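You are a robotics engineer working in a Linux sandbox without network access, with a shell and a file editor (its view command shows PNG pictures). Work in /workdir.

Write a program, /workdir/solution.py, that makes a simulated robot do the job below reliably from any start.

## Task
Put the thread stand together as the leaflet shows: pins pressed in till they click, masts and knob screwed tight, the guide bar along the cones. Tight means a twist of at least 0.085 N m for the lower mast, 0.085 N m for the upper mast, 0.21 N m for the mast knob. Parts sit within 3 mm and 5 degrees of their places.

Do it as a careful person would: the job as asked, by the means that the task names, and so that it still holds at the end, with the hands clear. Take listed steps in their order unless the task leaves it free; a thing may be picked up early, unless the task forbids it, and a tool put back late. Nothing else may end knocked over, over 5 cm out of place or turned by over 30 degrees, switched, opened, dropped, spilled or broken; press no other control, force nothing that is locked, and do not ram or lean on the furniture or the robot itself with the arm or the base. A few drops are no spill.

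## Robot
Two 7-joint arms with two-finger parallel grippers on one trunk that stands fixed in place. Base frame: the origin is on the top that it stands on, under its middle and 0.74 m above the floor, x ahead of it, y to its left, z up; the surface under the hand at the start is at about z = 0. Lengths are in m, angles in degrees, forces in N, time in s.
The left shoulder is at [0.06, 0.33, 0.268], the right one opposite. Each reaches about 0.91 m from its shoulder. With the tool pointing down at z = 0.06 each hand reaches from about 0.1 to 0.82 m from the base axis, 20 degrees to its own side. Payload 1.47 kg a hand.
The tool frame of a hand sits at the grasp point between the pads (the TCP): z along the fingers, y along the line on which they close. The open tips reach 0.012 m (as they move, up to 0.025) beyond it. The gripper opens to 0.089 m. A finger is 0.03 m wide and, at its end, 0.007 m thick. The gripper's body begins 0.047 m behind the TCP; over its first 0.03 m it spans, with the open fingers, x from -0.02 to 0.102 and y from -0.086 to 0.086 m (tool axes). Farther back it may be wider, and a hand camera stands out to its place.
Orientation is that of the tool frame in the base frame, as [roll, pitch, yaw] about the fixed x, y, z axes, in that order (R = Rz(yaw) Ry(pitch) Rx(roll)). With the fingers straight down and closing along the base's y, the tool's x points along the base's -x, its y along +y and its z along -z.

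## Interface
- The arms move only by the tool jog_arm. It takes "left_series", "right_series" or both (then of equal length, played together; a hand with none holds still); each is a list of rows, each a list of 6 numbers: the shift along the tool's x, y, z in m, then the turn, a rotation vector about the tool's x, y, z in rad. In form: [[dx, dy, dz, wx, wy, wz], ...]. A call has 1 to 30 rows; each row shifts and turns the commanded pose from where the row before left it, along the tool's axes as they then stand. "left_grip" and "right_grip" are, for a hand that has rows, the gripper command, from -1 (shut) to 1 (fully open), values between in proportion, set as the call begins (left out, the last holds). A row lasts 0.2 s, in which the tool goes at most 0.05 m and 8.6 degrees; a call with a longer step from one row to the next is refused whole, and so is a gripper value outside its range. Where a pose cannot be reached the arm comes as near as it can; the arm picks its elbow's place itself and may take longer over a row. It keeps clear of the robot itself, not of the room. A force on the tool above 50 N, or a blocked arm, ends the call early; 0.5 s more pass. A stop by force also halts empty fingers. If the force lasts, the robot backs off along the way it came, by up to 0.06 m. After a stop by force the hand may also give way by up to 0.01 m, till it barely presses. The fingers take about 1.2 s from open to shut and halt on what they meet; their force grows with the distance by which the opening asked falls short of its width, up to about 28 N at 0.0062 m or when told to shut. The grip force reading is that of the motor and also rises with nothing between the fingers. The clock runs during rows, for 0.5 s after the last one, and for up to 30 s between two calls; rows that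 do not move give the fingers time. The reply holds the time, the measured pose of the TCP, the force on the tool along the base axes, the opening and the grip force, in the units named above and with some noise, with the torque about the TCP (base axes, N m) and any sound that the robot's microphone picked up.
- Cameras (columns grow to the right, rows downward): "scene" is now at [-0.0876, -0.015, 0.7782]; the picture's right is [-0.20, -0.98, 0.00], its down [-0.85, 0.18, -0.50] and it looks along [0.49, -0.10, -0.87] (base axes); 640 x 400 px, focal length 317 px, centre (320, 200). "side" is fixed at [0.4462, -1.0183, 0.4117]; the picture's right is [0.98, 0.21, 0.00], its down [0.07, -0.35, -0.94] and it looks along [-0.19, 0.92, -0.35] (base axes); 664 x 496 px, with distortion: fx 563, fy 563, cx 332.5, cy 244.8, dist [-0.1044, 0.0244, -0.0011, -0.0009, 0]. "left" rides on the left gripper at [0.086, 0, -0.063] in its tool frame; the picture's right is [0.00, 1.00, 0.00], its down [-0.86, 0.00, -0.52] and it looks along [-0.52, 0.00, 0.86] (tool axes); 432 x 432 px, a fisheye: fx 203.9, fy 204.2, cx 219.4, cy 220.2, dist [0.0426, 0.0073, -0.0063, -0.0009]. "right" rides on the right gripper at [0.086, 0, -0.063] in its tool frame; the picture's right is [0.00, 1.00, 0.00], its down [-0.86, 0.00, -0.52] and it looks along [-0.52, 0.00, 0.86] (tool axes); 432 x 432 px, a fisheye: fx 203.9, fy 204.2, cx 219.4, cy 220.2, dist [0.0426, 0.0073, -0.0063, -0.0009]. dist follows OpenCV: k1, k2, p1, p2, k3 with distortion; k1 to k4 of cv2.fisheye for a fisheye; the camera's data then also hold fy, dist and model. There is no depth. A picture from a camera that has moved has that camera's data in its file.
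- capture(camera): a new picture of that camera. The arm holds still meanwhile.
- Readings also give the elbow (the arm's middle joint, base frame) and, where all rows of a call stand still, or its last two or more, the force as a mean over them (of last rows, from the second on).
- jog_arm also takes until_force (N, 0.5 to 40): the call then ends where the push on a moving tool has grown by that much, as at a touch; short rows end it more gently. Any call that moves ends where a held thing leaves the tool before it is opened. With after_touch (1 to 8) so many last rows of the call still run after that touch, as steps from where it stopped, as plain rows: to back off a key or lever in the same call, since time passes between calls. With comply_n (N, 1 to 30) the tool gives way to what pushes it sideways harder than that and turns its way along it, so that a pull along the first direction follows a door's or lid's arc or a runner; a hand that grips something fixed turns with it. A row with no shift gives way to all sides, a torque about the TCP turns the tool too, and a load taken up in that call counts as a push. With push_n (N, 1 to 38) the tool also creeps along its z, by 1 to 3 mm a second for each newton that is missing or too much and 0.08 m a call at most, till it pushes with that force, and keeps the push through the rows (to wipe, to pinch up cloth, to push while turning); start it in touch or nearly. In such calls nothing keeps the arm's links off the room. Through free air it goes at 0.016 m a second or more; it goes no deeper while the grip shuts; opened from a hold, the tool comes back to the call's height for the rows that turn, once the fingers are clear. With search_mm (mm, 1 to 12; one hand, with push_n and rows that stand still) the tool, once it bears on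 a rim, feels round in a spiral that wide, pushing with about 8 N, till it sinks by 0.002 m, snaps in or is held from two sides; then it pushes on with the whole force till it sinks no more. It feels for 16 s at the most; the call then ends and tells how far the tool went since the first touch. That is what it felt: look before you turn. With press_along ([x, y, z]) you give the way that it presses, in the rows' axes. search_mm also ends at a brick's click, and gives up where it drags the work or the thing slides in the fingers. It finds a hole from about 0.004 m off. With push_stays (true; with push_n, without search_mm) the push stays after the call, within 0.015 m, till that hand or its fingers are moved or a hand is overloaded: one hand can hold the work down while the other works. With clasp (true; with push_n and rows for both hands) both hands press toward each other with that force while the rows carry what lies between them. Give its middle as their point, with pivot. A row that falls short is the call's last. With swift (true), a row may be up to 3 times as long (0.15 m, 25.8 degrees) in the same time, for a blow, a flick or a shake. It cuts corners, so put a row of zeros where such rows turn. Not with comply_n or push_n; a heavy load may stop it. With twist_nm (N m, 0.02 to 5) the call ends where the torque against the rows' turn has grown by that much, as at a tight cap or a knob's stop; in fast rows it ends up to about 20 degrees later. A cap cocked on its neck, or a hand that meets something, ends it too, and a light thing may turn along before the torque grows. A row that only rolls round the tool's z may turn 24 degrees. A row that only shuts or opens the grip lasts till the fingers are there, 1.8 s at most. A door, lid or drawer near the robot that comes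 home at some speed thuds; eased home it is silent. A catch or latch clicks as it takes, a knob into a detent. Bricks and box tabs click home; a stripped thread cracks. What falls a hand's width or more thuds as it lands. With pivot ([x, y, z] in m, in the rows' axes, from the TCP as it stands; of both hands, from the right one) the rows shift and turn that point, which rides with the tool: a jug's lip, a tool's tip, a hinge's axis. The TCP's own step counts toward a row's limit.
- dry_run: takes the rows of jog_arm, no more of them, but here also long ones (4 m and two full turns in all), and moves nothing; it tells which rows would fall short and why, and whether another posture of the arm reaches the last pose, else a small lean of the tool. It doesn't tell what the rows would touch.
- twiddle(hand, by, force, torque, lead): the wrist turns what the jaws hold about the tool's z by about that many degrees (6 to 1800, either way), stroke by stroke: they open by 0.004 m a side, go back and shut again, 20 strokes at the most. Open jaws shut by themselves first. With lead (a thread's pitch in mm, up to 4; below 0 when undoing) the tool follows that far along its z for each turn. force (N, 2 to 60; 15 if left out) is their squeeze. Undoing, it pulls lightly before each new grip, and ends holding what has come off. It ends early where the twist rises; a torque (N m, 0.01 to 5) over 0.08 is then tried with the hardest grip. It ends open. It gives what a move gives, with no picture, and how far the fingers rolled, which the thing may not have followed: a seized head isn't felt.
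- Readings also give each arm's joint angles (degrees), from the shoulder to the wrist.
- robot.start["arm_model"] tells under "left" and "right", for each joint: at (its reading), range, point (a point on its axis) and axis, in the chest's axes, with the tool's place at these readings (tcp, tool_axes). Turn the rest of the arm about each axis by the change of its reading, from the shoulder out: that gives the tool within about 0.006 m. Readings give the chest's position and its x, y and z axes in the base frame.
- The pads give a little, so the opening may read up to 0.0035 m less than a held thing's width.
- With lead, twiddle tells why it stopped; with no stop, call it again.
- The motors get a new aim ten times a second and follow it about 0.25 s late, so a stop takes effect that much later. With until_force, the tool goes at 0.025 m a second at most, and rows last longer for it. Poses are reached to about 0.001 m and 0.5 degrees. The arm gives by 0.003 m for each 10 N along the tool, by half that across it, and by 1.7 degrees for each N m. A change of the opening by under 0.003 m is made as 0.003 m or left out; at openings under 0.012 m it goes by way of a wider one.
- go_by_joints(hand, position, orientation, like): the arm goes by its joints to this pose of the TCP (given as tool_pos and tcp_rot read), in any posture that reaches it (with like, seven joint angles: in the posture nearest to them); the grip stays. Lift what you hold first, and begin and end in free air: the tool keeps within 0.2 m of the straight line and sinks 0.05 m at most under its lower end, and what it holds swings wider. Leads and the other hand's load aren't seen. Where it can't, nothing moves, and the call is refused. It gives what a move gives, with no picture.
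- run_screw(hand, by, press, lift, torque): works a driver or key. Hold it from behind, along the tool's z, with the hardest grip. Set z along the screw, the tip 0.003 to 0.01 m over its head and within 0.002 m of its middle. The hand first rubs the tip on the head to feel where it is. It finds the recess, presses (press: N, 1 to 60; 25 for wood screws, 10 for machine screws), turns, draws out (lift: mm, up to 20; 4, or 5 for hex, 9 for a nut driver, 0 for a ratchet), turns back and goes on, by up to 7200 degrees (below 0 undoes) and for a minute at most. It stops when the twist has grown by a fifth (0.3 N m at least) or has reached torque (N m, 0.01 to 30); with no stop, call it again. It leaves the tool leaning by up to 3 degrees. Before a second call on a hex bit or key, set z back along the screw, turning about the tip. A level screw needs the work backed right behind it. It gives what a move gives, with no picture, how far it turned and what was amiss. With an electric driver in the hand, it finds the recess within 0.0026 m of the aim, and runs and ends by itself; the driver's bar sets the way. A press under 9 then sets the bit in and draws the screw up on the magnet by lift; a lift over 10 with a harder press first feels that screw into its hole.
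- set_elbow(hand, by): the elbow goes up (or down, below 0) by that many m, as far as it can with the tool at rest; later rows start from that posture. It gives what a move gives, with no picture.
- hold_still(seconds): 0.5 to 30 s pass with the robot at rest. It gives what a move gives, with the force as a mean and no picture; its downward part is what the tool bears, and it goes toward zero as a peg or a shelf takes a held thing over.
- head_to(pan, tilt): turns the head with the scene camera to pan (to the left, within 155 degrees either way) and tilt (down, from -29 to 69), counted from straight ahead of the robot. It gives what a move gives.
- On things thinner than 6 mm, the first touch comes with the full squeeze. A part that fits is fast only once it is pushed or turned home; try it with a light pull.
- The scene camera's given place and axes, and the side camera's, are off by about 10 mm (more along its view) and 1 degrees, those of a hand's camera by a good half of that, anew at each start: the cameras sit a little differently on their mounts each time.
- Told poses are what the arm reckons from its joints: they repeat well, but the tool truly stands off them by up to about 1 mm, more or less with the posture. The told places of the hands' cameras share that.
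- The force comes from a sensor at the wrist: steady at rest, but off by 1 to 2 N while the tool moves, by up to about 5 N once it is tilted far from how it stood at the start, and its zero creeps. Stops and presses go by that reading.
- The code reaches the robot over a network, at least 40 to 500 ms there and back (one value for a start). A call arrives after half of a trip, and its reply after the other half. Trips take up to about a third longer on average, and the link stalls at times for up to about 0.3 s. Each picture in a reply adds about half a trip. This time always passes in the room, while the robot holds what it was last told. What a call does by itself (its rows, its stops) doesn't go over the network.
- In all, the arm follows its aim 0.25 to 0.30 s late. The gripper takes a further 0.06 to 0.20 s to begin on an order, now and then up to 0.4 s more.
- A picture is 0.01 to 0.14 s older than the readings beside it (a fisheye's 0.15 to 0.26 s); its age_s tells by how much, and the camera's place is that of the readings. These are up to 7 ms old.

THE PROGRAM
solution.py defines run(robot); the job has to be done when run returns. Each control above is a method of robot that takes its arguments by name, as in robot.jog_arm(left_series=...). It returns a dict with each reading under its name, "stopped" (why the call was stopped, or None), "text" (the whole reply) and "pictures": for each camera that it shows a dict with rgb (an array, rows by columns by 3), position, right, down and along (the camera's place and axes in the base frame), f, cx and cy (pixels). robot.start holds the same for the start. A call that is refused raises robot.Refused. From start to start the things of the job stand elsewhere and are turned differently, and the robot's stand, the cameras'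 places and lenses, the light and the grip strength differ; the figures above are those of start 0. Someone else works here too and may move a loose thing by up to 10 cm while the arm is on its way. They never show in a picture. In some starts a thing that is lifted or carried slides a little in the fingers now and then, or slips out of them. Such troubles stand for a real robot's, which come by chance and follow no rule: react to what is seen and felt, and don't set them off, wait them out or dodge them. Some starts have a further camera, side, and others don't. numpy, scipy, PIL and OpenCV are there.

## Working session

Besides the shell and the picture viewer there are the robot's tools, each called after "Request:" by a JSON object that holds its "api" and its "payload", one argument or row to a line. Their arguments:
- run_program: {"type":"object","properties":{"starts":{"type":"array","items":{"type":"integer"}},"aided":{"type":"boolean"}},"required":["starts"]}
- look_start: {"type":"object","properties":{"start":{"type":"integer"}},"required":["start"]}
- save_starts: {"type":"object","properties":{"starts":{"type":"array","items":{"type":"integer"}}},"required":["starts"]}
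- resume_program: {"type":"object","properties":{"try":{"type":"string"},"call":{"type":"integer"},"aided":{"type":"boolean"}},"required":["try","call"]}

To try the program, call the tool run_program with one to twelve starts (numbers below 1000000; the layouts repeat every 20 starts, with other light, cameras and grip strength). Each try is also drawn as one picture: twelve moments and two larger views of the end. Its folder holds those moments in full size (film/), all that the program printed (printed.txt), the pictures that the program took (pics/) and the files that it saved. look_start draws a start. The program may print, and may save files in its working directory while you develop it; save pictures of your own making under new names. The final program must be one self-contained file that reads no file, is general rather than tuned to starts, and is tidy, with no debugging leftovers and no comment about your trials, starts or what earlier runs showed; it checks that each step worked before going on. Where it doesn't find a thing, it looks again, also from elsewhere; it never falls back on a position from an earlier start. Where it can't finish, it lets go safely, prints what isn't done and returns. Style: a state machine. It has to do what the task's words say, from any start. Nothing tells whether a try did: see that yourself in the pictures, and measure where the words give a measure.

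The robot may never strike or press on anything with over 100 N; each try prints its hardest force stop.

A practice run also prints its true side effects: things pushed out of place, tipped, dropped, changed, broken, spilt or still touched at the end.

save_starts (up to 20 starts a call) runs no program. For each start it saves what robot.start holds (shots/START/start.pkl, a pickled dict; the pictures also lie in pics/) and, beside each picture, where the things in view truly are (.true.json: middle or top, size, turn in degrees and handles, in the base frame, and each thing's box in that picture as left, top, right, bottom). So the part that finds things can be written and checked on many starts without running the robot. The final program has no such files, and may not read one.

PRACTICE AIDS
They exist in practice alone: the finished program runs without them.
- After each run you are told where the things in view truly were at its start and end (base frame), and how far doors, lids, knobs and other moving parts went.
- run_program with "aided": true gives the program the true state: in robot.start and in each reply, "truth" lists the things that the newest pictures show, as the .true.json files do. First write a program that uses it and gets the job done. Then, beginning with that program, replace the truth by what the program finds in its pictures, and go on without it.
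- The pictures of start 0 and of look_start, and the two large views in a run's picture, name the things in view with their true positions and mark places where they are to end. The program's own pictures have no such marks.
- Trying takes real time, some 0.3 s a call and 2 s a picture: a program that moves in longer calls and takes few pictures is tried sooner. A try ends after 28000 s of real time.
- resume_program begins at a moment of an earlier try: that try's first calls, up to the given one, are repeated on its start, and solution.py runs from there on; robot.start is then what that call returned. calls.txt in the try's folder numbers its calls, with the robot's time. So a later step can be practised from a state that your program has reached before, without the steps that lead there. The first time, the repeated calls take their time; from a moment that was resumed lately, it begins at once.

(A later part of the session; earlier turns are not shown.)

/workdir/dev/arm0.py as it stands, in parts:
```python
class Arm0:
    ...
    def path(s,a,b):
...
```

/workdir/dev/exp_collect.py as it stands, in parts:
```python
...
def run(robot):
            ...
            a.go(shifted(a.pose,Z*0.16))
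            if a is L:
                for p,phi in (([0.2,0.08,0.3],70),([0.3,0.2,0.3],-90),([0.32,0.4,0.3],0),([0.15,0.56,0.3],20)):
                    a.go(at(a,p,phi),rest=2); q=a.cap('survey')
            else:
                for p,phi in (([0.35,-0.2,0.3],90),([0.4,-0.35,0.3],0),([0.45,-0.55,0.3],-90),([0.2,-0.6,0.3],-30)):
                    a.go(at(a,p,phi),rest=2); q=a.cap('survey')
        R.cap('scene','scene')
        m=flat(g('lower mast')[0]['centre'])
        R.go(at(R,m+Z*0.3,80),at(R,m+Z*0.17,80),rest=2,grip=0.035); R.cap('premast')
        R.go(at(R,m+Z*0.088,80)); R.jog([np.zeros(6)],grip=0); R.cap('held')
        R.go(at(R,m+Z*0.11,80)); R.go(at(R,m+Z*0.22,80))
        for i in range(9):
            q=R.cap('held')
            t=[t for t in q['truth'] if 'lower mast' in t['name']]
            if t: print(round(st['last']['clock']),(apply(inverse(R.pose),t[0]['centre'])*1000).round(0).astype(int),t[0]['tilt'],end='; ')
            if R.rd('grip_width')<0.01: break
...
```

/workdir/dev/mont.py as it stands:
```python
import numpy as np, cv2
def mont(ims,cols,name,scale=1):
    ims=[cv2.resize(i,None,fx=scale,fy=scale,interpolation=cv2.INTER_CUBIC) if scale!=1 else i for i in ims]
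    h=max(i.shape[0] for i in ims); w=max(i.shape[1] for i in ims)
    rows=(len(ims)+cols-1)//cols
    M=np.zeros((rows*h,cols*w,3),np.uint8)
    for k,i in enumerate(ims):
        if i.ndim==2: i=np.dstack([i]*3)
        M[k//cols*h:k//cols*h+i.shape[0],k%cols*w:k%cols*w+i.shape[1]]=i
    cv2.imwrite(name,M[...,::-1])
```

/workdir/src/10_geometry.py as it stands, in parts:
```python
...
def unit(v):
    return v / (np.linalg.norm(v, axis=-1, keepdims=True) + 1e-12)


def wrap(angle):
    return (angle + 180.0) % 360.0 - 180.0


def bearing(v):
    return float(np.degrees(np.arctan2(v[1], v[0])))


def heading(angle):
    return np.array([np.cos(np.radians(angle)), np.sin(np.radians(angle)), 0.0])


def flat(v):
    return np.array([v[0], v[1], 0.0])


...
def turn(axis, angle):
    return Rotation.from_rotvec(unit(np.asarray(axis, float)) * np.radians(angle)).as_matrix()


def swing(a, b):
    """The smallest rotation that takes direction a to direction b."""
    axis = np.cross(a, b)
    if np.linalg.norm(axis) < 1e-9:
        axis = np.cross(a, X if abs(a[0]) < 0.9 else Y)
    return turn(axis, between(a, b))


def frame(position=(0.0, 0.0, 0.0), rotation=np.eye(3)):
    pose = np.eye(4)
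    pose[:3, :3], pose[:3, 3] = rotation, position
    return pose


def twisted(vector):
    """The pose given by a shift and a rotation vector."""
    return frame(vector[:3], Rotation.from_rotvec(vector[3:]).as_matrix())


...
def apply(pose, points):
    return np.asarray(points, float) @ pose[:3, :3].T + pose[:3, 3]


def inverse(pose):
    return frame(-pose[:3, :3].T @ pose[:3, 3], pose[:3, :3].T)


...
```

View /workdir/pics/m.png

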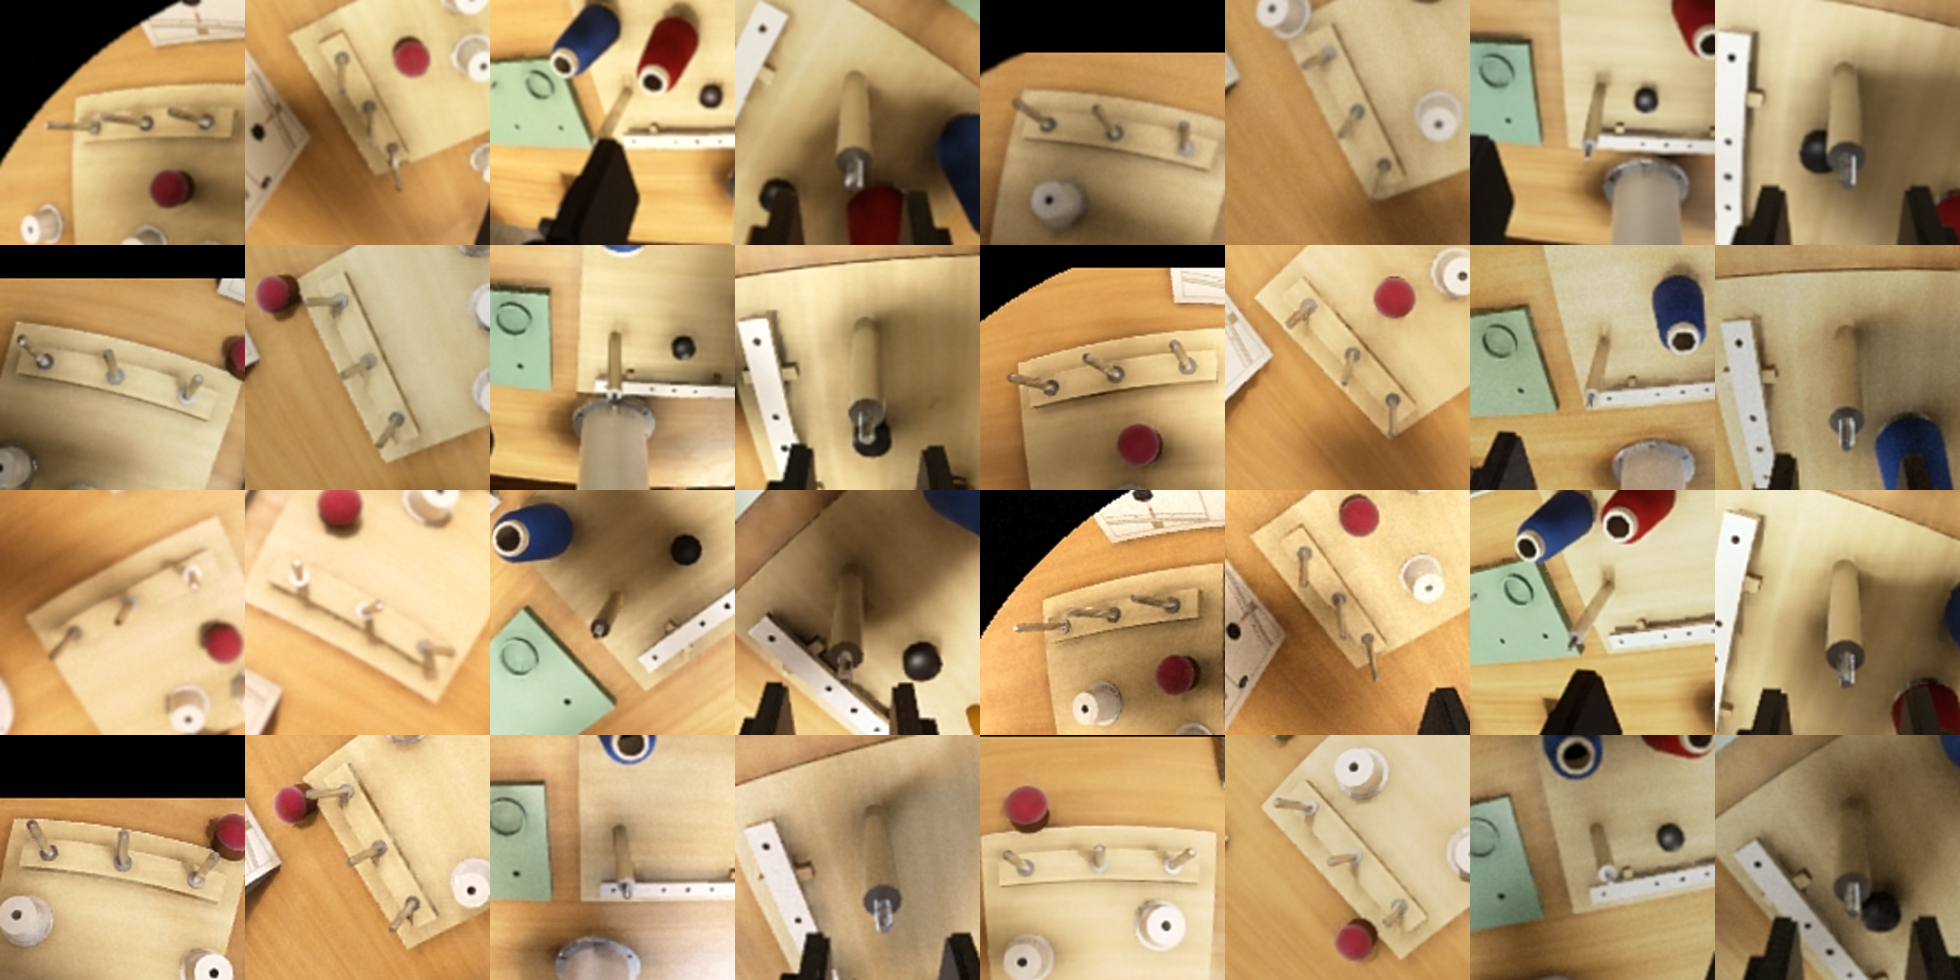

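```bash
cd /workdir && cat > src/15_solids.py <<'E'
def beyond(excess):
    """Signed distance from how far points lie outside each pair of faces."""
    return np.linalg.norm(np.maximum(excess, 0.0), axis=-1) + np.minimum(excess.max(axis=-1), 0.0)


class Drum:
    """A truncated cone round the z axis; its sizes are given in mm."""

    def __init__(self, low, high, width, top_width=None):
        self.z = np.array([low, high]) / 1000.0
        self.r = np.array([width, top_width or width]) / 2000.0
        ring = np.array([heading(angle) for angle in range(0, 360, 10)])
        self.corners = np.vstack([ring * r + Z * z for z, r in zip(self.z, self.r)])

    def distance(self, p):
        radial = np.hypot(p[..., 0], p[..., 1]) - np.interp(p[..., 2], self.z, self.r)
        axial = np.abs(p[..., 2] - self.z.mean()) - np.ptp(self.z) / 2
        return beyond(np.stack([radial, axial], axis=-1))


class Box:
    """A block between two bounds on each axis, given in mm."""

    def __init__(self, x, y, z):
        self.bounds = np.sort([x, y, z]) / 1000.0
        self.corners = np.array(list(itertools.product(*self.bounds)))

    def distance(self, p):
        return beyond(np.abs(p - self.bounds.mean(axis=1)) - np.ptp(self.bounds, axis=1) / 2)

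    def skin(self, step):
        """Points all over the faces."""
        axes = [np.linspace(a, b, int(np.ceil((b - a) / step)) + 1) for a, b in self.bounds]
        points = np.array(list(itertools.product(*axes)))
        return points[self.distance(points) > -1e-6]
E
cat > src/20_view.py <<'E'
# ---------------------------------------------------------------- pictures

class View:
    """A picture and the camera that took it, corrected by `mount` and `tint`."""

    def __init__(self, picture, mount=np.eye(4), tint=1.0):
        axes = np.column_stack([picture[key] for key in ("right", "down", "along")])
        self.told = frame(picture["position"], Rotation.from_matrix(axes).as_matrix())
        self.focal = np.array([picture["f"], picture.get("fy", picture["f"])])
        self.middle = np.array([picture["cx"], picture["cy"]])
        self.fisheye = picture["dist"] if picture.get("model") == "fisheye" else None
        self.raw = cv2.GaussianBlur(picture["rgb"].astype(np.float32), (0, 0), 0.7)
        self.clear = np.zeros(self.raw.shape[:2], np.float32)
        self.clear[3:-3, 3:-3] = 1.0
        if self.fisheye is not None:
            rows, columns = np.indices(self.clear.shape)
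            self.clear *= np.hypot(columns - self.middle[0], rows - self.middle[1]) < 1.13 * self.focal[0]
        self.correct(mount, tint)

    def correct(self, mount, tint):
        self.pose = self.told @ mount
        self.eye = self.pose[:3, 3]
        self.rgb = (self.raw * tint).astype(np.float32)
        red, green, blue = np.log(self.rgb + 6.0).transpose(2, 0, 1)
        self.warmth, self.yellowness, self.light = red - green, green - blue, (red + green) / 2
        self.maps = {}

    def bend(self, angle):
        return angle * np.polyval([*self.fisheye[::-1], 1.0], angle ** 2)

    def project(self, points, pose=None):
        p = apply(inverse(self.pose if pose is None else pose), points)
        if self.fisheye is None:
            return self.middle + self.focal * p[..., :2] / np.maximum(p[..., 2:], 1e-6)
        off = np.linalg.norm(p[..., :2], axis=-1, keepdims=True) + 1e-12
        angle = np.minimum(np.arctan2(off, p[..., 2:]), 1.5)
        return self.middle + self.focal * p[..., :2] * self.bend(angle) / off

    def rays(self, pixels):
        p = (np.asarray(pixels, float) - self.middle) / self.focal
        off = np.linalg.norm(p, axis=-1, keepdims=True) + 1e-12
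        if self.fisheye is None:
            angle = np.arctan(off)
        else:
            angles = np.linspace(0.0, 1.45, 200)
            angle = np.interp(off, self.bend(angles), angles)
        return np.concatenate([p / off * np.sin(angle), np.cos(angle)], axis=-1) @ self.pose[:3, :3].T

    def on_level(self, pixels, z):
        rays = self.rays(pixels)
        return self.eye + rays * (z - self.eye[2]) / np.minimum(rays[..., 2:], -1e-3)

    def shows(self, points):
        return sample(self.clear, self.project(points)) > 0.99

    def blank(self, points):
        """Marks the picture as hidden within the hull of these points."""
        hull = cv2.convexHull(self.project(points).round().astype(np.int32))
        cv2.fillConvexPoly(self.clear, hull, 0.0)
        cv2.polylines(self.clear, [hull], True, 0.0, 5)


def sample(image, pixels):
    """Reads an image between its pixels; zero outside of it."""
    listed = pixels.reshape(-1, 2).astype(np.float32)
    width = 1024
    padded = np.vstack([listed, np.zeros((width - len(listed) % width, 2), np.float32)])
    values = cv2.remap(image, padded.reshape(-1, width, 2), None, cv2.INTER_LINEAR)
    return values.reshape(len(padded), -1)[:len(listed)].reshape(pixels.shape[:-1] + image.shape[2:])


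def rim(corners, eye, spacing=0.015):
    """Points on the outline of a convex solid seen from `eye`, and the way the outline runs."""
    rays = (corners - eye) @ swing(Z, corners.mean(axis=0) - eye)
    seen = rays[:, :2] / np.maximum(rays[:, 2:], 1e-4)
    order = cv2.convexHull((seen * 1000).astype(np.float32), returnPoints=False)[:, 0]
    loop = corners[np.r_[order, order[0]]]
    run = np.r_[0.0, np.cumsum(np.linalg.norm(np.diff(unit(loop - eye), axis=0), axis=1))]
    stops = np.linspace(0.0, run[-1], max(12, int(run[-1] / spacing)), endpoint=False)

    def at(shift):
        return np.column_stack([np.interp((stops + shift) % run[-1], run, c) for c in loop.T])

    return at(0.0), unit(at(0.002) - at(-0.002))


def normals(view, points, tangents):
    """Picture points of an outline and the unit steps that lead out of it."""
    pixels = view.project(points)
    along = unit(view.project(points + 1e-4 * tangents) - pixels)
    return pixels, np.stack([along[..., 1], -along[..., 0]], axis=-1)


@dataclass
class Trace:
    """Where a picture shows the edges that belong to some points of a model."""
    view: View
    points: np.ndarray
    found: np.ndarray
    outward: np.ndarray
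    weight: np.ndarray

    def misfit(self, pose, camera=None, swell=0.0):
        pixels = self.view.project(apply(pose, self.points), camera)
        return (np.sum((pixels - self.found) * self.outward, axis=1) + swell) * self.weight


def trace(view, image, pose, points, tangents, reach, full):
    """Seeks the steepest fall of `image` within `reach` pixels across an outline.

    A fall of `full` per pixel gets the whole weight; in a colour image any change counts.
    """
    pixels, outward = normals(view, apply(pose, points), tangents @ pose[:3, :3].T)
    steps = np.arange(-reach - 1.0, reach + 1.01, 0.5)
    line = pixels[:, None] + steps[:, None] * outward[:, None]
    profile = sample(image, line)
    fall = profile[:, :-2] - profile[:, 2:]
    if fall.ndim == 3:
        fall = np.linalg.norm(fall, axis=2)
    steps = steps[1:-1]
    peak = np.argmax(fall * np.exp(-0.5 * (steps / reach) ** 2), axis=1)
    height = fall[np.arange(len(fall)), peak]
    mass = np.maximum(fall - 0.5 * height[:, None], 0.0) * (np.abs(steps - steps[peak, None]) <= 1.5) + 1e-9
    offset = mass @ steps / mass.sum(axis=1)
    weight = np.clip(height / full, 0.0, 1.0) * (sample(view.clear, line).min(axis=1) > 0.99)
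    return Trace(view, points, pixels + offset[:, None] * outward, outward, weight)


def solve(misfit, start, spread):
    """Robust fit of parameters that are expected within `spread` of zero."""
    spread = np.asarray(spread, float)

    def terms(scaled):
        pixels = misfit(scaled * spread)
        return np.r_[np.sign(pixels) * np.sqrt(np.log1p((pixels / 0.6) ** 2)), 2.0 * scaled]

    return least_squares(terms, start / spread, method="lm", diff_step=None, xtol=1e-4, ftol=1e-4).x * spread
E
cat > src/25_base.py <<'E'
# ---------------------------------------------------------------- the stand's base
# Its frame has x along the long side, to the left, and y from the stud to the holes.

BASE = Box((-125, 125), (-75, 75), (0, 20))
BASE_TOP = 0.020
HOLES = np.array([[x, 0.035, BASE_TOP] for x in (0.085, 0.0, -0.085)])
STUD = np.array([0.0, -0.045, BASE_TOP])
RING = np.array([-0.085, -0.043, BASE_TOP])
BORE = Drum(-0.01, 0, 8.5)
BASE_COLOUR = np.array([0.887, 1.0, 0.819])


def level_pose(x, y, yaw, z=0.0):
    return frame((x, y, z), turn(Z, yaw))


def spot_base(view):
    """The base's pose from a view of the whole table, or None."""
    cell = 0.003
    grid = np.stack(np.meshgrid(np.arange(-0.1, 0.8, cell), np.arange(-0.7, 0.7, cell), [BASE_TOP]), -1)[:, :, 0]
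    pixels = view.project(grid)
    green = (sample(view.warmth, pixels) < -0.01) & (sample(view.yellowness, pixels) > 0.08)
    green = cv2.morphologyEx(green.astype(np.uint8), cv2.MORPH_OPEN, np.ones((5, 5)))
    for contour in cv2.findContours(green, cv2.RETR_EXTERNAL, cv2.CHAIN_APPROX_SIMPLE)[0]:
        centre, size, angle = cv2.minAreaRect(contour)
        filled = cv2.contourArea(contour) > 0.8 * size[0] * size[1]
        if filled and np.allclose(np.sort(size) * cell, (0.15, 0.25), atol=0.025):
            x, y = grid[0, 0, :2] + cell * np.array(centre)
            return level_pose(x, y, (angle + 90.0 * (size[0] < size[1])) % 180.0)
    return None


def trace_sides(view, base, reach):
    points, tangents = rim(BASE.corners, apply(inverse(base), view.eye), 0.03)
    upper = points[:, 2] > BASE_TOP - 1e-4
    return trace(view, view.rgb[..., 1] - view.rgb[..., 0], base, points[upper], tangents[upper], reach, 8.0)


def trace_holes(view, base, reach):
    rims = [rim(BORE.corners + hole, apply(inverse(base), view.eye), 0.008) for hole in HOLES]
    return trace(view, -view.light, base, *map(np.vstack, zip(*rims)), reach, 0.1)


def calibrate(views, base):
    """Fits the base's pose and a hand camera's mount and tint to several views of the base."""
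    spread = [0.03, 0.03, 0.1] + [0.01] * 3 + [0.02] * 3 + [1.0]
    guess, start = np.zeros(10), base

    def poses(v):
        return start @ twisted([v[0], v[1], 0, 0, 0, v[2]]), twisted(v[3:9])

    for reach, holes in ((24, False), (12, False), (5, False), (3, True), (2, True)):
        if holes and reach == 3:
            half_turn = frame(rotation=turn(Z, 180))
            sharp = [sum(trace_holes(v, pose, 2).weight.sum() for v in views) for pose in (base, base @ half_turn)]
            start = base = base @ half_turn if sharp[1] > sharp[0] else base
            guess[:3] = 0.0
        sides = [trace_sides(view, base, reach) for view in views]
        bores = [trace_holes(view, base, reach) for view in views if holes]

        def misfit(v):
            pose, mount = poses(v)
            return np.concatenate([t.misfit(pose, t.view.told @ mount, v[9]) for t in sides]
                                  + [t.misfit(pose, t.view.told @ mount) for t in bores]) * min(1.0, 3.0 / reach)

        guess = solve(misfit, guess, spread)
        base, mount = poses(guess)
        for view in views:
            view.correct(mount, 1.0)
    face = apply(base, Box((-110, 110), (-60, 60), (20, 20)).skin(0.01))
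    colours = np.vstack([sample(v.raw, v.project(face[v.shows(face)])) for v in views])
    tint = BASE_COLOUR / np.median(colours / colours[:, 1:2], axis=0)
    errors = misfit(guess)
    return base, mount, tint, float(np.mean(np.abs(errors[errors != 0]) < 1.0)), guess[9], np.median(np.abs(errors))
E
cat > dev/load.py <<'E'
import glob,pickle,sys,json,time
sys.path.insert(0,'/workdir/dev')
from mont import mont
for _f in sorted(glob.glob('/workdir/src/*.py')): exec(compile(open(_f).read(),_f,'exec'))
np.set_printoptions(precision=2,suppress=True,linewidth=200)
def truths(n):
    T={}
    for f in glob.glob(f'/workdir/shots/{n%20}/pics/*.true.json'):
        d=json.load(open(f)); d=d if isinstance(d,list) else d.get('things',d.get('truth',[]))
        for t in d: T[(t['name'],tuple(t['centre']))]=t
    return list(T.values())
def dots(im,px,col,scale):
    for q in px:
        if np.all(np.abs(q)<5000): cv2.circle(im,tuple(((q+.5)*scale-.5).round().astype(int).tolist()),1,col,-1)
def big(v,scale): return cv2.resize(np.clip(v.rgb,0,255).astype(np.uint8),None,fx=scale,fy=scale,interpolation=cv2.INTER_CUBIC)
E
cat > /tmp/t1.py <<'E'
exec(open('/workdir/dev/load.py').read())
for n in range(20):
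    s=pickle.load(open(f'shots/{n}/start.pkl','rb')); b=[t for t in truths(n) if 'base' in t['name']][0]
    p=spot_base(View(s['pictures']['scene']))
    print(n,None if p is None else ((p[:2,3]-b['centre'][:2])*1000,round(wrap(bearing(p[:3,0])-b['yaw']-180),1)),end='; ')
print()
C={}
for st in (17,20,21,24,28,29,12,15):
    P=pickle.load(open(f'runs/012_start{st}/pics.pkl','rb'))
    b=[t for t in P[16]['truth'] if 'base' in t['name']][0]
    p0=spot_base(View(P[16]))
    if p0 is None: print('none'); p0=level_pose(b['centre'][0]+.01,b['centre'][1]-.01,b['yaw']+182)
    for cam,idx in (('left',range(0,4)),('right',range(8,12))):
        V=[View(P[i]) for i in idx]
        for v in V: v.clear[255:]=0
        t=time.time(); base,mount,tint,q,sw,md=calibrate(V,p0)
        C[st,cam]=(base,mount,tint)
        print(st,cam,(base[:2,3]-b['centre'][:2])*1000,round(wrap(bearing(base[:3,0])-b['yaw']-180),1),'mount',mount[:3,3]*1000,np.degrees(Rotation.from_matrix(mount[:3,:3]).as_rotvec()),tint,'q %.2f sw %.2f md %.2f t %.1f'%(q,sw,md,time.time()-t))
pickle.dump(C,open('dev/cal.pkl','wb'))
E
python3 /tmp/t1.py
```

```text
0 (array([  6.65, -23.84]), 1.1); 1 (array([-21.4,  11.8]), 0.9); 2 (array([21.3 ,  8.53]), -1.3); 3 (array([ 5.54, -0.33]), -0.1); 4 (array([-6.39,  4.27]), -1.3); 5 (array([ -6.61, -12.34]), -0.6); 6 (array([-7.47, -2.04]), -0.0); 7 (array([9.16, 3.61]), -0.6); 8 (array([13.58, 17.62]), 0.3); 9 (array([-11.25,   2.18]), 1.0); 10 (array([-5.98, -5.44]), 0.1); 11 (array([-7.64,  6.08]), 1.0); 12 (array([5.74, 2.95]), 0.9); 13 (array([ 0., 37.]), -1.0); 14 (array([ 2.35, -4.96]), 0.5); 15 (array([ 1.35, -6.51]), -0.3); 16 (array([-9.08,  0.86]), 1.1); 17 (array([-4. ,  4.5]), -0.0); 18 (array([-7.21, 15.37]), 0.3); 19 (array([-11.23,  -3.39]), 0.3); 
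17 left [-0.53 -0.85] -0.3 mount [-3.87  0.78 -4.49] [-0.49  0.34 -0.68] [0.99 1.   1.03] q 0.83 sw 0.59 md 0.15 t 0.2
17 right [-1.26  0.03] -0.3 mount [ 1.28  2.39 -7.1 ] [-0.21  0.26 -0.23] [0.98 1.   1.05] q 0.83 sw 0.40 md 0.16 t 0.1
20 left [0.29 0.02] 0.3 mount [-1.82  5.07 -4.58] [0.14 0.3  0.04] [1.03 1.   0.99] q 0.84 sw 0.48 md 0.19 t 0.2
20 right [-0.12  0.28] 0.2 mount [-2.83  4.46  4.86] [-0.38  0.17 -0.15] [1.06 1.   0.97] q 0.87 sw 0.38 md 0.15 t 0.1
21 left [ 0.7 -0.2] 0.7 mount [ 7.87  2.17 -1.93] [-0.2   0.33 -0.37] [1.05 1.   0.96] q 0.88 sw 0.30 md 0.15 t 0.1
21 right [ 0.53 -0.18] 0.4 mount [-3.01 -1.04 -4.44] [-0.5   0.05 -0.86] [1.04 1.   1.  ] q 0.85 sw 0.30 md 0.12 t 0.1
24 left [-0.17  0.61] -0.1 mount [0.43 2.63 0.51] [-0.03 -0.01 -0.26] [0.97 1.   1.02] q 0.90 sw 0.26 md 0.12 t 0.2
24 right [ 0.37 -0.16] -0.2 mount [-4.19 -3.27 -7.32] [-0.29  0.21 -0.62] [1. 1. 1.] q 0.85 sw 0.18 md 0.14 t 0.2
28 left [ 0.18 -0.62] 0.3 mount [-1.06  2.29  0.39] [-0.27 -0.07  0.27] [0.93 1.   1.01] q 0.88 sw 0.23 md 0.17 t 0.1
28 right [ 1.33 -1.2 ] 0.1 mount [ 5.58  1.29 -7.63] [-0.2   0.4   0.19] [0.98 1.   1.03] q 0.87 sw 0.04 md 0.12 t 0.2
29 left [0.48 0.71] 0.2 mount [9.53 1.08 1.34] [-0.05 -0.3  -0.13] [0.97 1.   1.03] q 0.93 sw 0.04 md 0.13 t 0.1
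29 right [-0.31  0.72] 0.4 mount [-0.92  1.25  6.  ] [ 0.06 -0.14 -0.05] [1.03 1.   1.  ] q 0.90 sw 0.20 md 0.14 t 0.1
12 left [-0.18 -0.21] -0.0 mount [0.8  4.48 2.09] [-0.27 -0.2   0.44] [0.99 1.   0.99] q 0.91 sw 0.13 md 0.15 t 0.1
12 right [-0.27  0.04] 0.2 mount [-9.9   2.68  4.75] [ 0.27  0.23 -0.52] [1.   1.   0.99] q 0.88 sw 0.35 md 0.14 t 0.1
15 left [-0.07  0.05] 0.4 mount [ 3.89  2.75 -2.75] [-0.12 -0.17  0.37] [1.   1.   0.98] q 0.87 sw 0.17 md 0.13 t 0.1
15 right [ 1.58 -0.23] 0.0 mount [-2.53  8.98  2.56] [ 0.79 -1.04  0.43] [1.05 1.   1.02] q 0.84 sw -0.11 md 0.15 t 0.1
```

```bash
cd /workdir && cat > /tmp/t2.py <<'E'
exec(open('/workdir/dev/load.py').read())
C=pickle.load(open('dev/cal.pkl','rb'))
def rect(z):
    g=np.stack(np.meshgrid(np.arange(-.135,.135,.0002),np.arange(-.085,.085,.0002),[z]),-1)[:,:,0]
    acc=[];
    for st in (17,20,21,24,29,12):
        P=pickle.load(open(f'runs/012_start{st}/pics.pkl','rb'))
        for cam,idx in (('left',range(0,4)),('right',range(8,12))):
            base,mount,tint=C[st,cam]
            for i in idx:
                v=View(P[i],mount,tint); im=sample(v.rgb,v.project(apply(base,g[::2,::2])))
                acc.append(im/np.median(im[...,1]))
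    return np.mean(acc,0)
ims=[]
for z in (.020,.027):
    a=rect(z); im=np.clip((a-.55)*400,0,255).astype(np.uint8); im=cv2.resize(im,None,fx=2,fy=2,interpolation=cv2.INTER_CUBIC)
    px=lambda p:tuple(((np.array(p[:2])+[.135,.085])/.0002+.5).round().astype(int).tolist())
    for h in HOLES: cv2.circle(im,px(h),21,(255,0,0),1)
    cv2.circle(im,px(RING),100,(255,0,0),1); cv2.circle(im,px(RING),120,(255,0,0),1); cv2.circle(im,px(STUD),15,(255,0,0),1)
    cv2.rectangle(im,px((-.125,-.075)),px((.125,.075)),(255,0,0),1)
    ims.append(im)
mont(ims,1,'pics/m.png')
E
python3 /tmp/t2.py
```

```text
(no output)
```

View /workdir/pics/m.png

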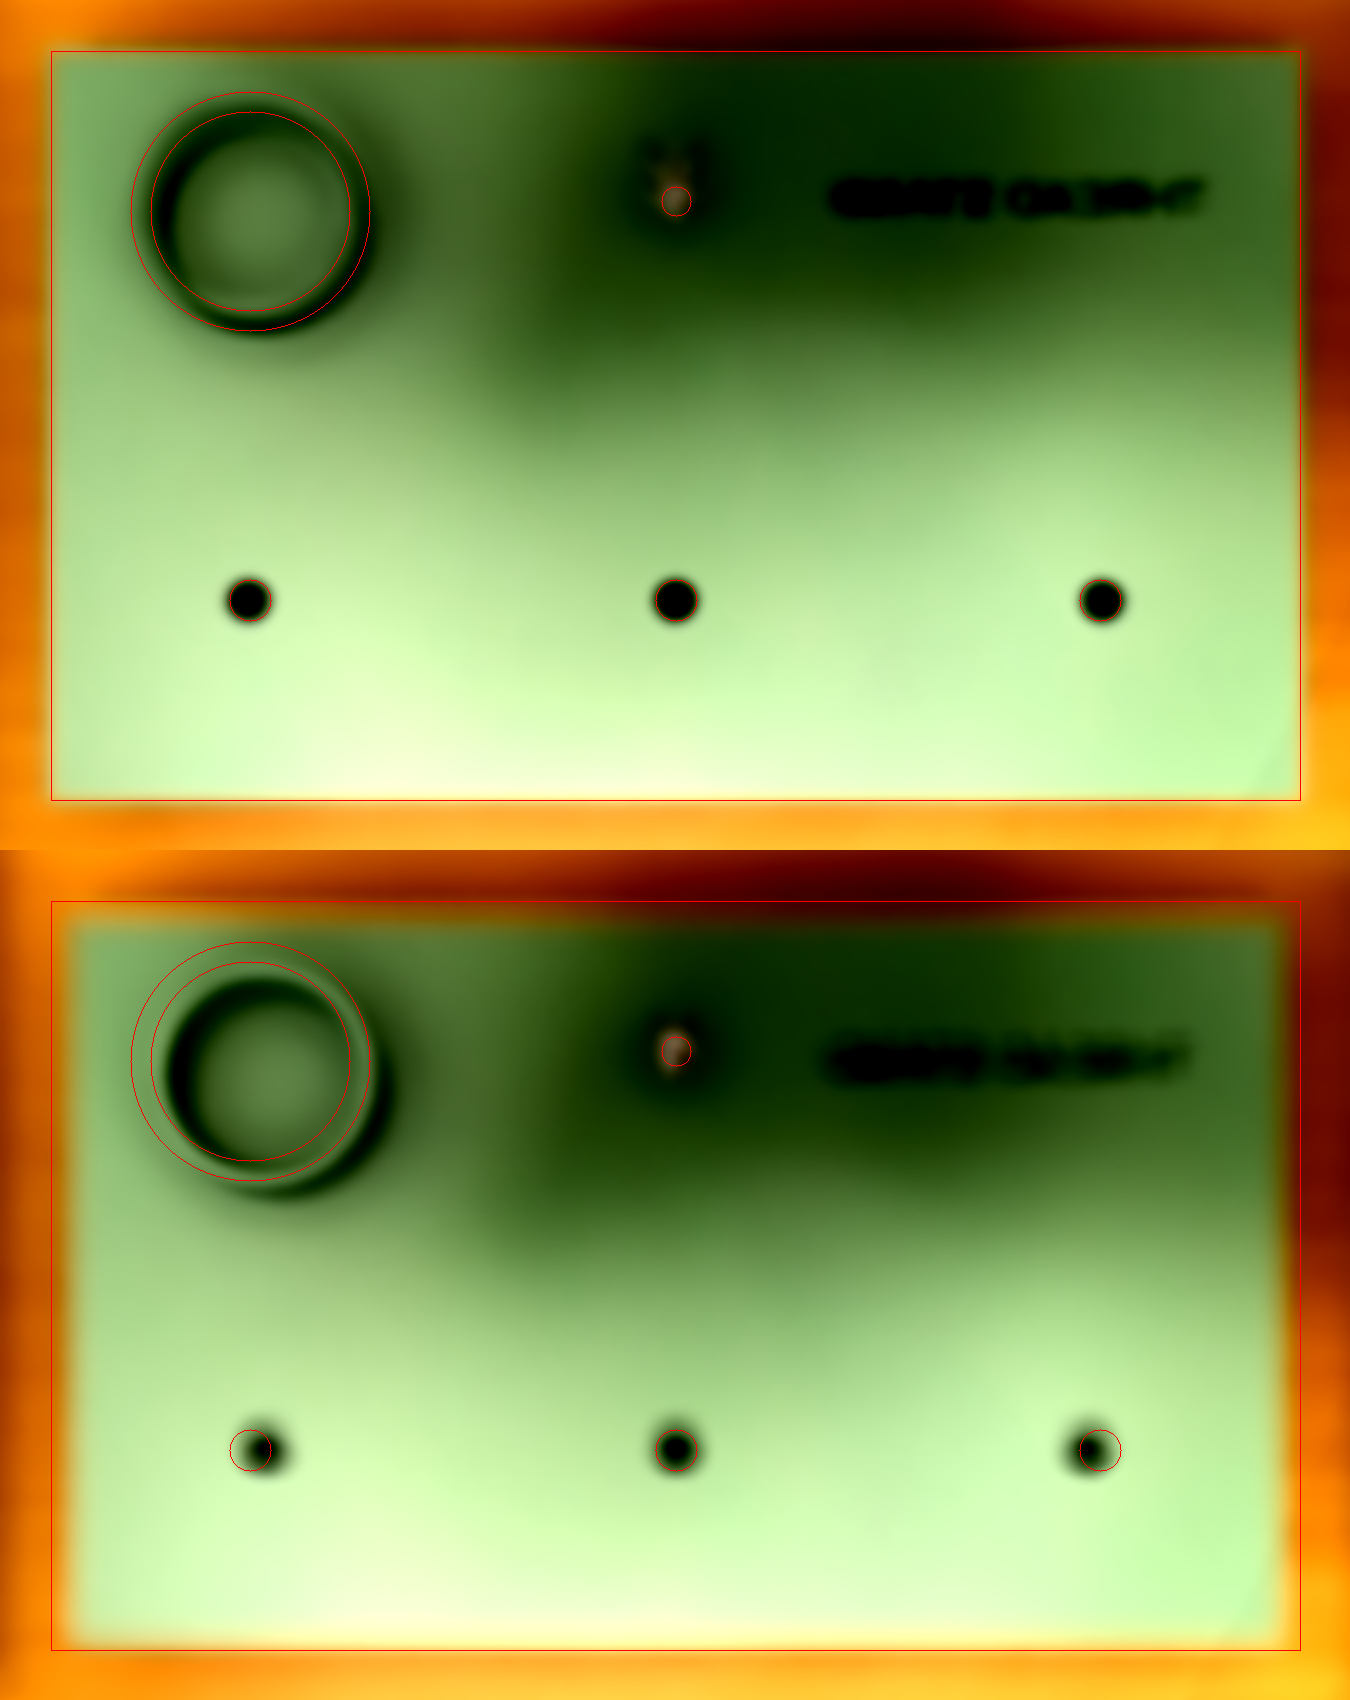

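```bash
cd /workdir && cat > /tmp/t3.py <<'E'
exec(open('/workdir/dev/load.py').read())
from scipy.optimize import minimize
C=pickle.load(open('dev/cal.pkl','rb'))
ring=np.array([heading(a) for a in range(0,360,10)])
for st in (17,20,21,24,29,12):
    P=pickle.load(open(f'runs/012_start{st}/pics.pkl','rb')); V=[]
    for cam,idx in (('left',range(0,4)),('right',range(8,12))):
        base,mount,tint=C[st,cam]
        V+=[(View(P[i],mount,tint),base) for i in idx]
    def f(q):
        s=0
        for v,b in V:
            L=lambda r:sample(v.light,v.project(apply(b,q[:3]/1000+ring*r/1000))).mean()
            s+=L(q[3])-(L(q[3]-2.5)+L(q[3]+2.5))/2
        return -s
    x0=np.array([-80.5,-39.5,27,22.]); r=minimize(f,x0,method='Nelder-Mead',options=dict(initial_simplex=np.vstack([x0,x0+np.eye(4)])))
    print(st,r.x,r.fun)
E
python3 /tmp/t3.py; python3 - <<'E'
import pickle,sys
sys.path.insert(0,'/workdir/dev')
from mont import mont
V=pickle.load(open('/workdir/runs/005_start17/views.pkl','rb'))
print(type(V),len(V)); 
v=V[0] if isinstance(V,list) else list(V.values())[0]
print(type(v), v.keys() if hasattr(v,'keys') else [type(x) for x in v])
E
```

```text
17 [-81.96 -39.94  29.14  20.83] -1.0484857559204102
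20 [-82.02 -39.99  28.72  20.89] -1.1850662231445312
21 [-82.01 -40.08  28.44  20.91] -1.5273656845092773
24 [-81.98 -39.99  28.2   20.93] -1.6140151023864746
29 [-82.2  -40.01  27.72  20.82] -1.4674181938171387
12 [-81.69 -39.75  28.93  20.84] -1.7214140892028809
<class 'list'> 12
<class 'dict'> dict_keys(['position', 'right', 'down', 'along', 'f', 'cx', 'cy', 'fy', 'dist', 'model', 'age_s', 'rgb', 'name', 'tool'])
```

```bash
cd /workdir && sed -i 's/RING = np.array(\[-0.085, -0.043, BASE_TOP\])/RING = np.array([-0.082, -0.040, BASE_TOP])/' src/25_base.py
cat > /tmp/t4.py <<'E'
exec(open('/workdir/dev/load.py').read())
C=pickle.load(open('dev/cal.pkl','rb'))
P=pickle.load(open('/workdir/runs/005_start17/views.pkl','rb'))
print([p['name'] for p in P])
T=truths(17)
def virt(v,c,half,n=380):
    look=unit(c-v.eye); side=unit(np.cross(look,Z)); up=np.cross(side,look)
    g=np.linspace(-half,half,n); G=c+g[None,:,None]*side-g[:,None,None]*up
    return np.clip(sample(v.rgb,v.project(G)),0,255).astype(np.uint8)
ims=[]
for nm in ('cone holder','stand pincushion','mast knob','cone pin','upper mast','quilting thread cone'):
    L=[]
    for p in P:
        cam='left' if nm in('cone holder','stand pincushion','cone pin') else 'right'
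        v=View(p,C[17,cam][1])
        for t in T:
            if t['name']==nm and v.shows(np.array(t['centre'])) and v.project(np.array(t['centre']))[1]<270:
                d=np.array(t['centre'])-v.eye; L.append((np.linalg.norm(d)*(1.5-np.hypot(*unit(d)[:2])),v,t))
    L.sort(key=lambda x:x[0])
    for _,v,t in L[:2]: ims.append(virt(v,np.array(t['centre']),max(t['size'])*.75))
mont(ims,4,'pics/m.png')
E
python3 /tmp/t4.py
```

```text
['pins', 'hold', 'hold', 'base', 'base', 'base', 'masts', 'masts', 'masts', 'bar', 'cones', 'cones']
```

View /workdir/pics/m.png

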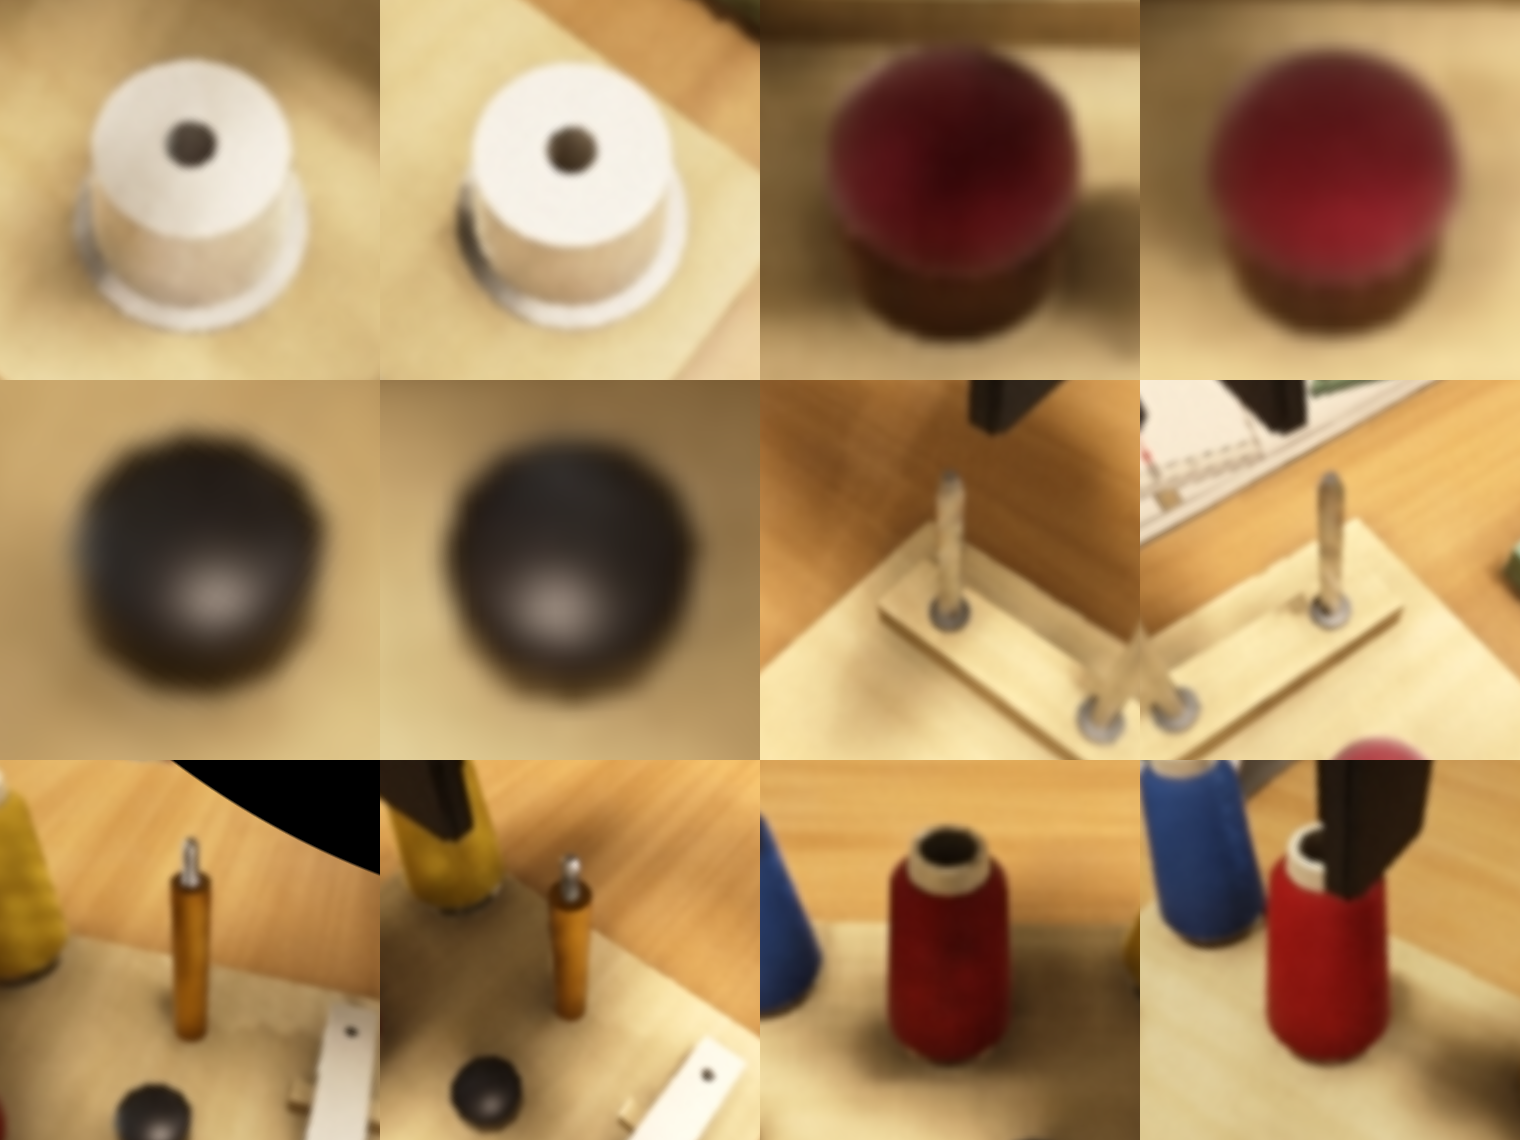

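```bash
cd /workdir && python3 - <<'E'
s=open('src/15_solids.py').read()
old=s[s.index('class Drum'):s.index('class Box')]
new='''class Drum:
    """A convex solid turned round the z axis, given by (height, width) pairs in mm."""

    def __init__(self, *profile):
        self.z, self.r = np.array(profile).T / [[1000.0], [2000.0]]
        ring = np.array([heading(angle) for angle in range(0, 360, 10)])
        self.corners = np.vstack([ring * r + Z * z for z, r in zip(self.z, self.r)])

    def distance(self, p):
        radial = np.hypot(p[..., 0], p[..., 1]) - np.interp(p[..., 2], self.z, self.r)
        axial = np.maximum(self.z[0] - p[..., 2], p[..., 2] - self.z[-1])
        return beyond(np.stack([radial, axial], axis=-1))


'''
open('src/15_solids.py','w').write(s.replace(old,new))
s=open('src/25_base.py').read()
open('src/25_base.py','w').write(s.replace('Drum(-0.01, 0, 8.5)','Drum((0, 8.5))'))
E
cat > /tmp/t5.py <<'E'
exec(open('/workdir/dev/load.py').read())
C=pickle.load(open('dev/cal.pkl','rb'))
S={}
rng=np.random.default_rng(0)
for st in (17,20,21,24,28,29,12,15):
    P=pickle.load(open(f'runs/012_start{st}/pics.pkl','rb')); T=P[16]['truth']
    for i,p in enumerate(P[:18]):
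        if i==16: continue
        base,mount,tint=C[st,p['cam']]; v=View(p,mount,tint); v.clear[250:]=0
        bg=cv2.medianBlur(np.clip(v.light*40,0,255).astype(np.uint8),81)/40.
        F=np.dstack([v.warmth,v.yellowness,v.light-bg,v.light]).astype(np.float32)
        def add(k,pts):
            pts=np.atleast_2d(pts); pts=pts[v.shows(pts)]
            pts=pts[np.linalg.norm(pts-v.eye,axis=1)<.45]
            if len(pts): S.setdefault(k,[]).append(sample(F,v.project(pts)))
        for t in T:
            c=np.array(t['centre']); n=t['name']; j=lambda r,m=12: c+rng.uniform(-1,1,(m,3))*r
            if n=='cone holder': add('holder',j(.014))
            if n=='stand pincushion': add('cushion',j(.01)+Z*.008)
            if n=='mast knob': add('knob',j(.007))
            if n=='quilting thread cone': add('cone',j(.014))
            if n=='upper mast': add('upper',j([.003,.003,.035])-Z*.009)
            if n=='lower mast': add('lower',j([.003,.003,.04])-Z*.009); add('collar',j(.002,3)+Z*.045)
            if n=='guide bar': add('bar',c+heading(t['yaw'])*rng.uniform(-.1,.1,(12,1))+Z*.004)
            if n=='cone pin': add('collar',c-Z*.029+flat(unit(flat(v.eye-c)))*.006)
            if n=='cone board': add('board',j([.1,.1,0],30)*[1,1,0]+Z*.008)
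        add('wood',apply(base,rng.uniform([-.15,.085,0],[.15,.14,0],(15,3)))); add('wood',apply(base,rng.uniform([-.15,-.14,0],[.15,-.085,0],(15,3))))
        add('base',apply(base,rng.uniform([-.12,-.07,.02],[.12,.07,.02],(10,3))))
cols=dict(wood=(200,140,60),board=(170,170,90),base=(0,180,100),holder=(0,0,255),bar=(0,190,255),cushion=(255,0,255),knob=(0,0,0),cone=(255,0,0),upper=(255,130,0),lower=(120,0,160),collar=(110,110,110))
ims=[]
for (ax,lo,hi),(ay,lo2,hi2) in (((0,-1.,2.2),(1,-1.,2.2)),((0,-.3,.7),(1,-.2,1.)),((1,-.2,1.),(2,-1.8,.8))):
    im=np.full((640,640,3),255,np.uint8)
    for g in np.arange(-2,2.3,.1 if hi-lo<2 else .5):
        x=int((g-lo)/(hi-lo)*640); y=int(640-(g-lo2)/(hi2-lo2)*640)
        cv2.line(im,(x,0),(x,640),(225,225,225)); cv2.putText(im,'%.1f'%g,(x,630),0,.4,(0,0,0))
        cv2.line(im,(0,y),(640,y),(225,225,225)); cv2.putText(im,'%.1f'%g,(0,y),0,.4,(0,0,0))
    for n,(k,c) in enumerate(cols.items()):
        A=np.vstack(S[k]); A=A[rng.permutation(len(A))[:900]]
        for a in A: cv2.circle(im,(int((a[ax]-lo)/(hi-lo)*640),int(640-(a[ay]-lo2)/(hi2-lo2)*640)),1,c,-1)
        cv2.putText(im,k,(560,15+n*15),0,.5,c)
    ims.append(im)
mont(ims,3,'pics/m.png')
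E
python3 /tmp/t5.py
```

```text
(no output)
```

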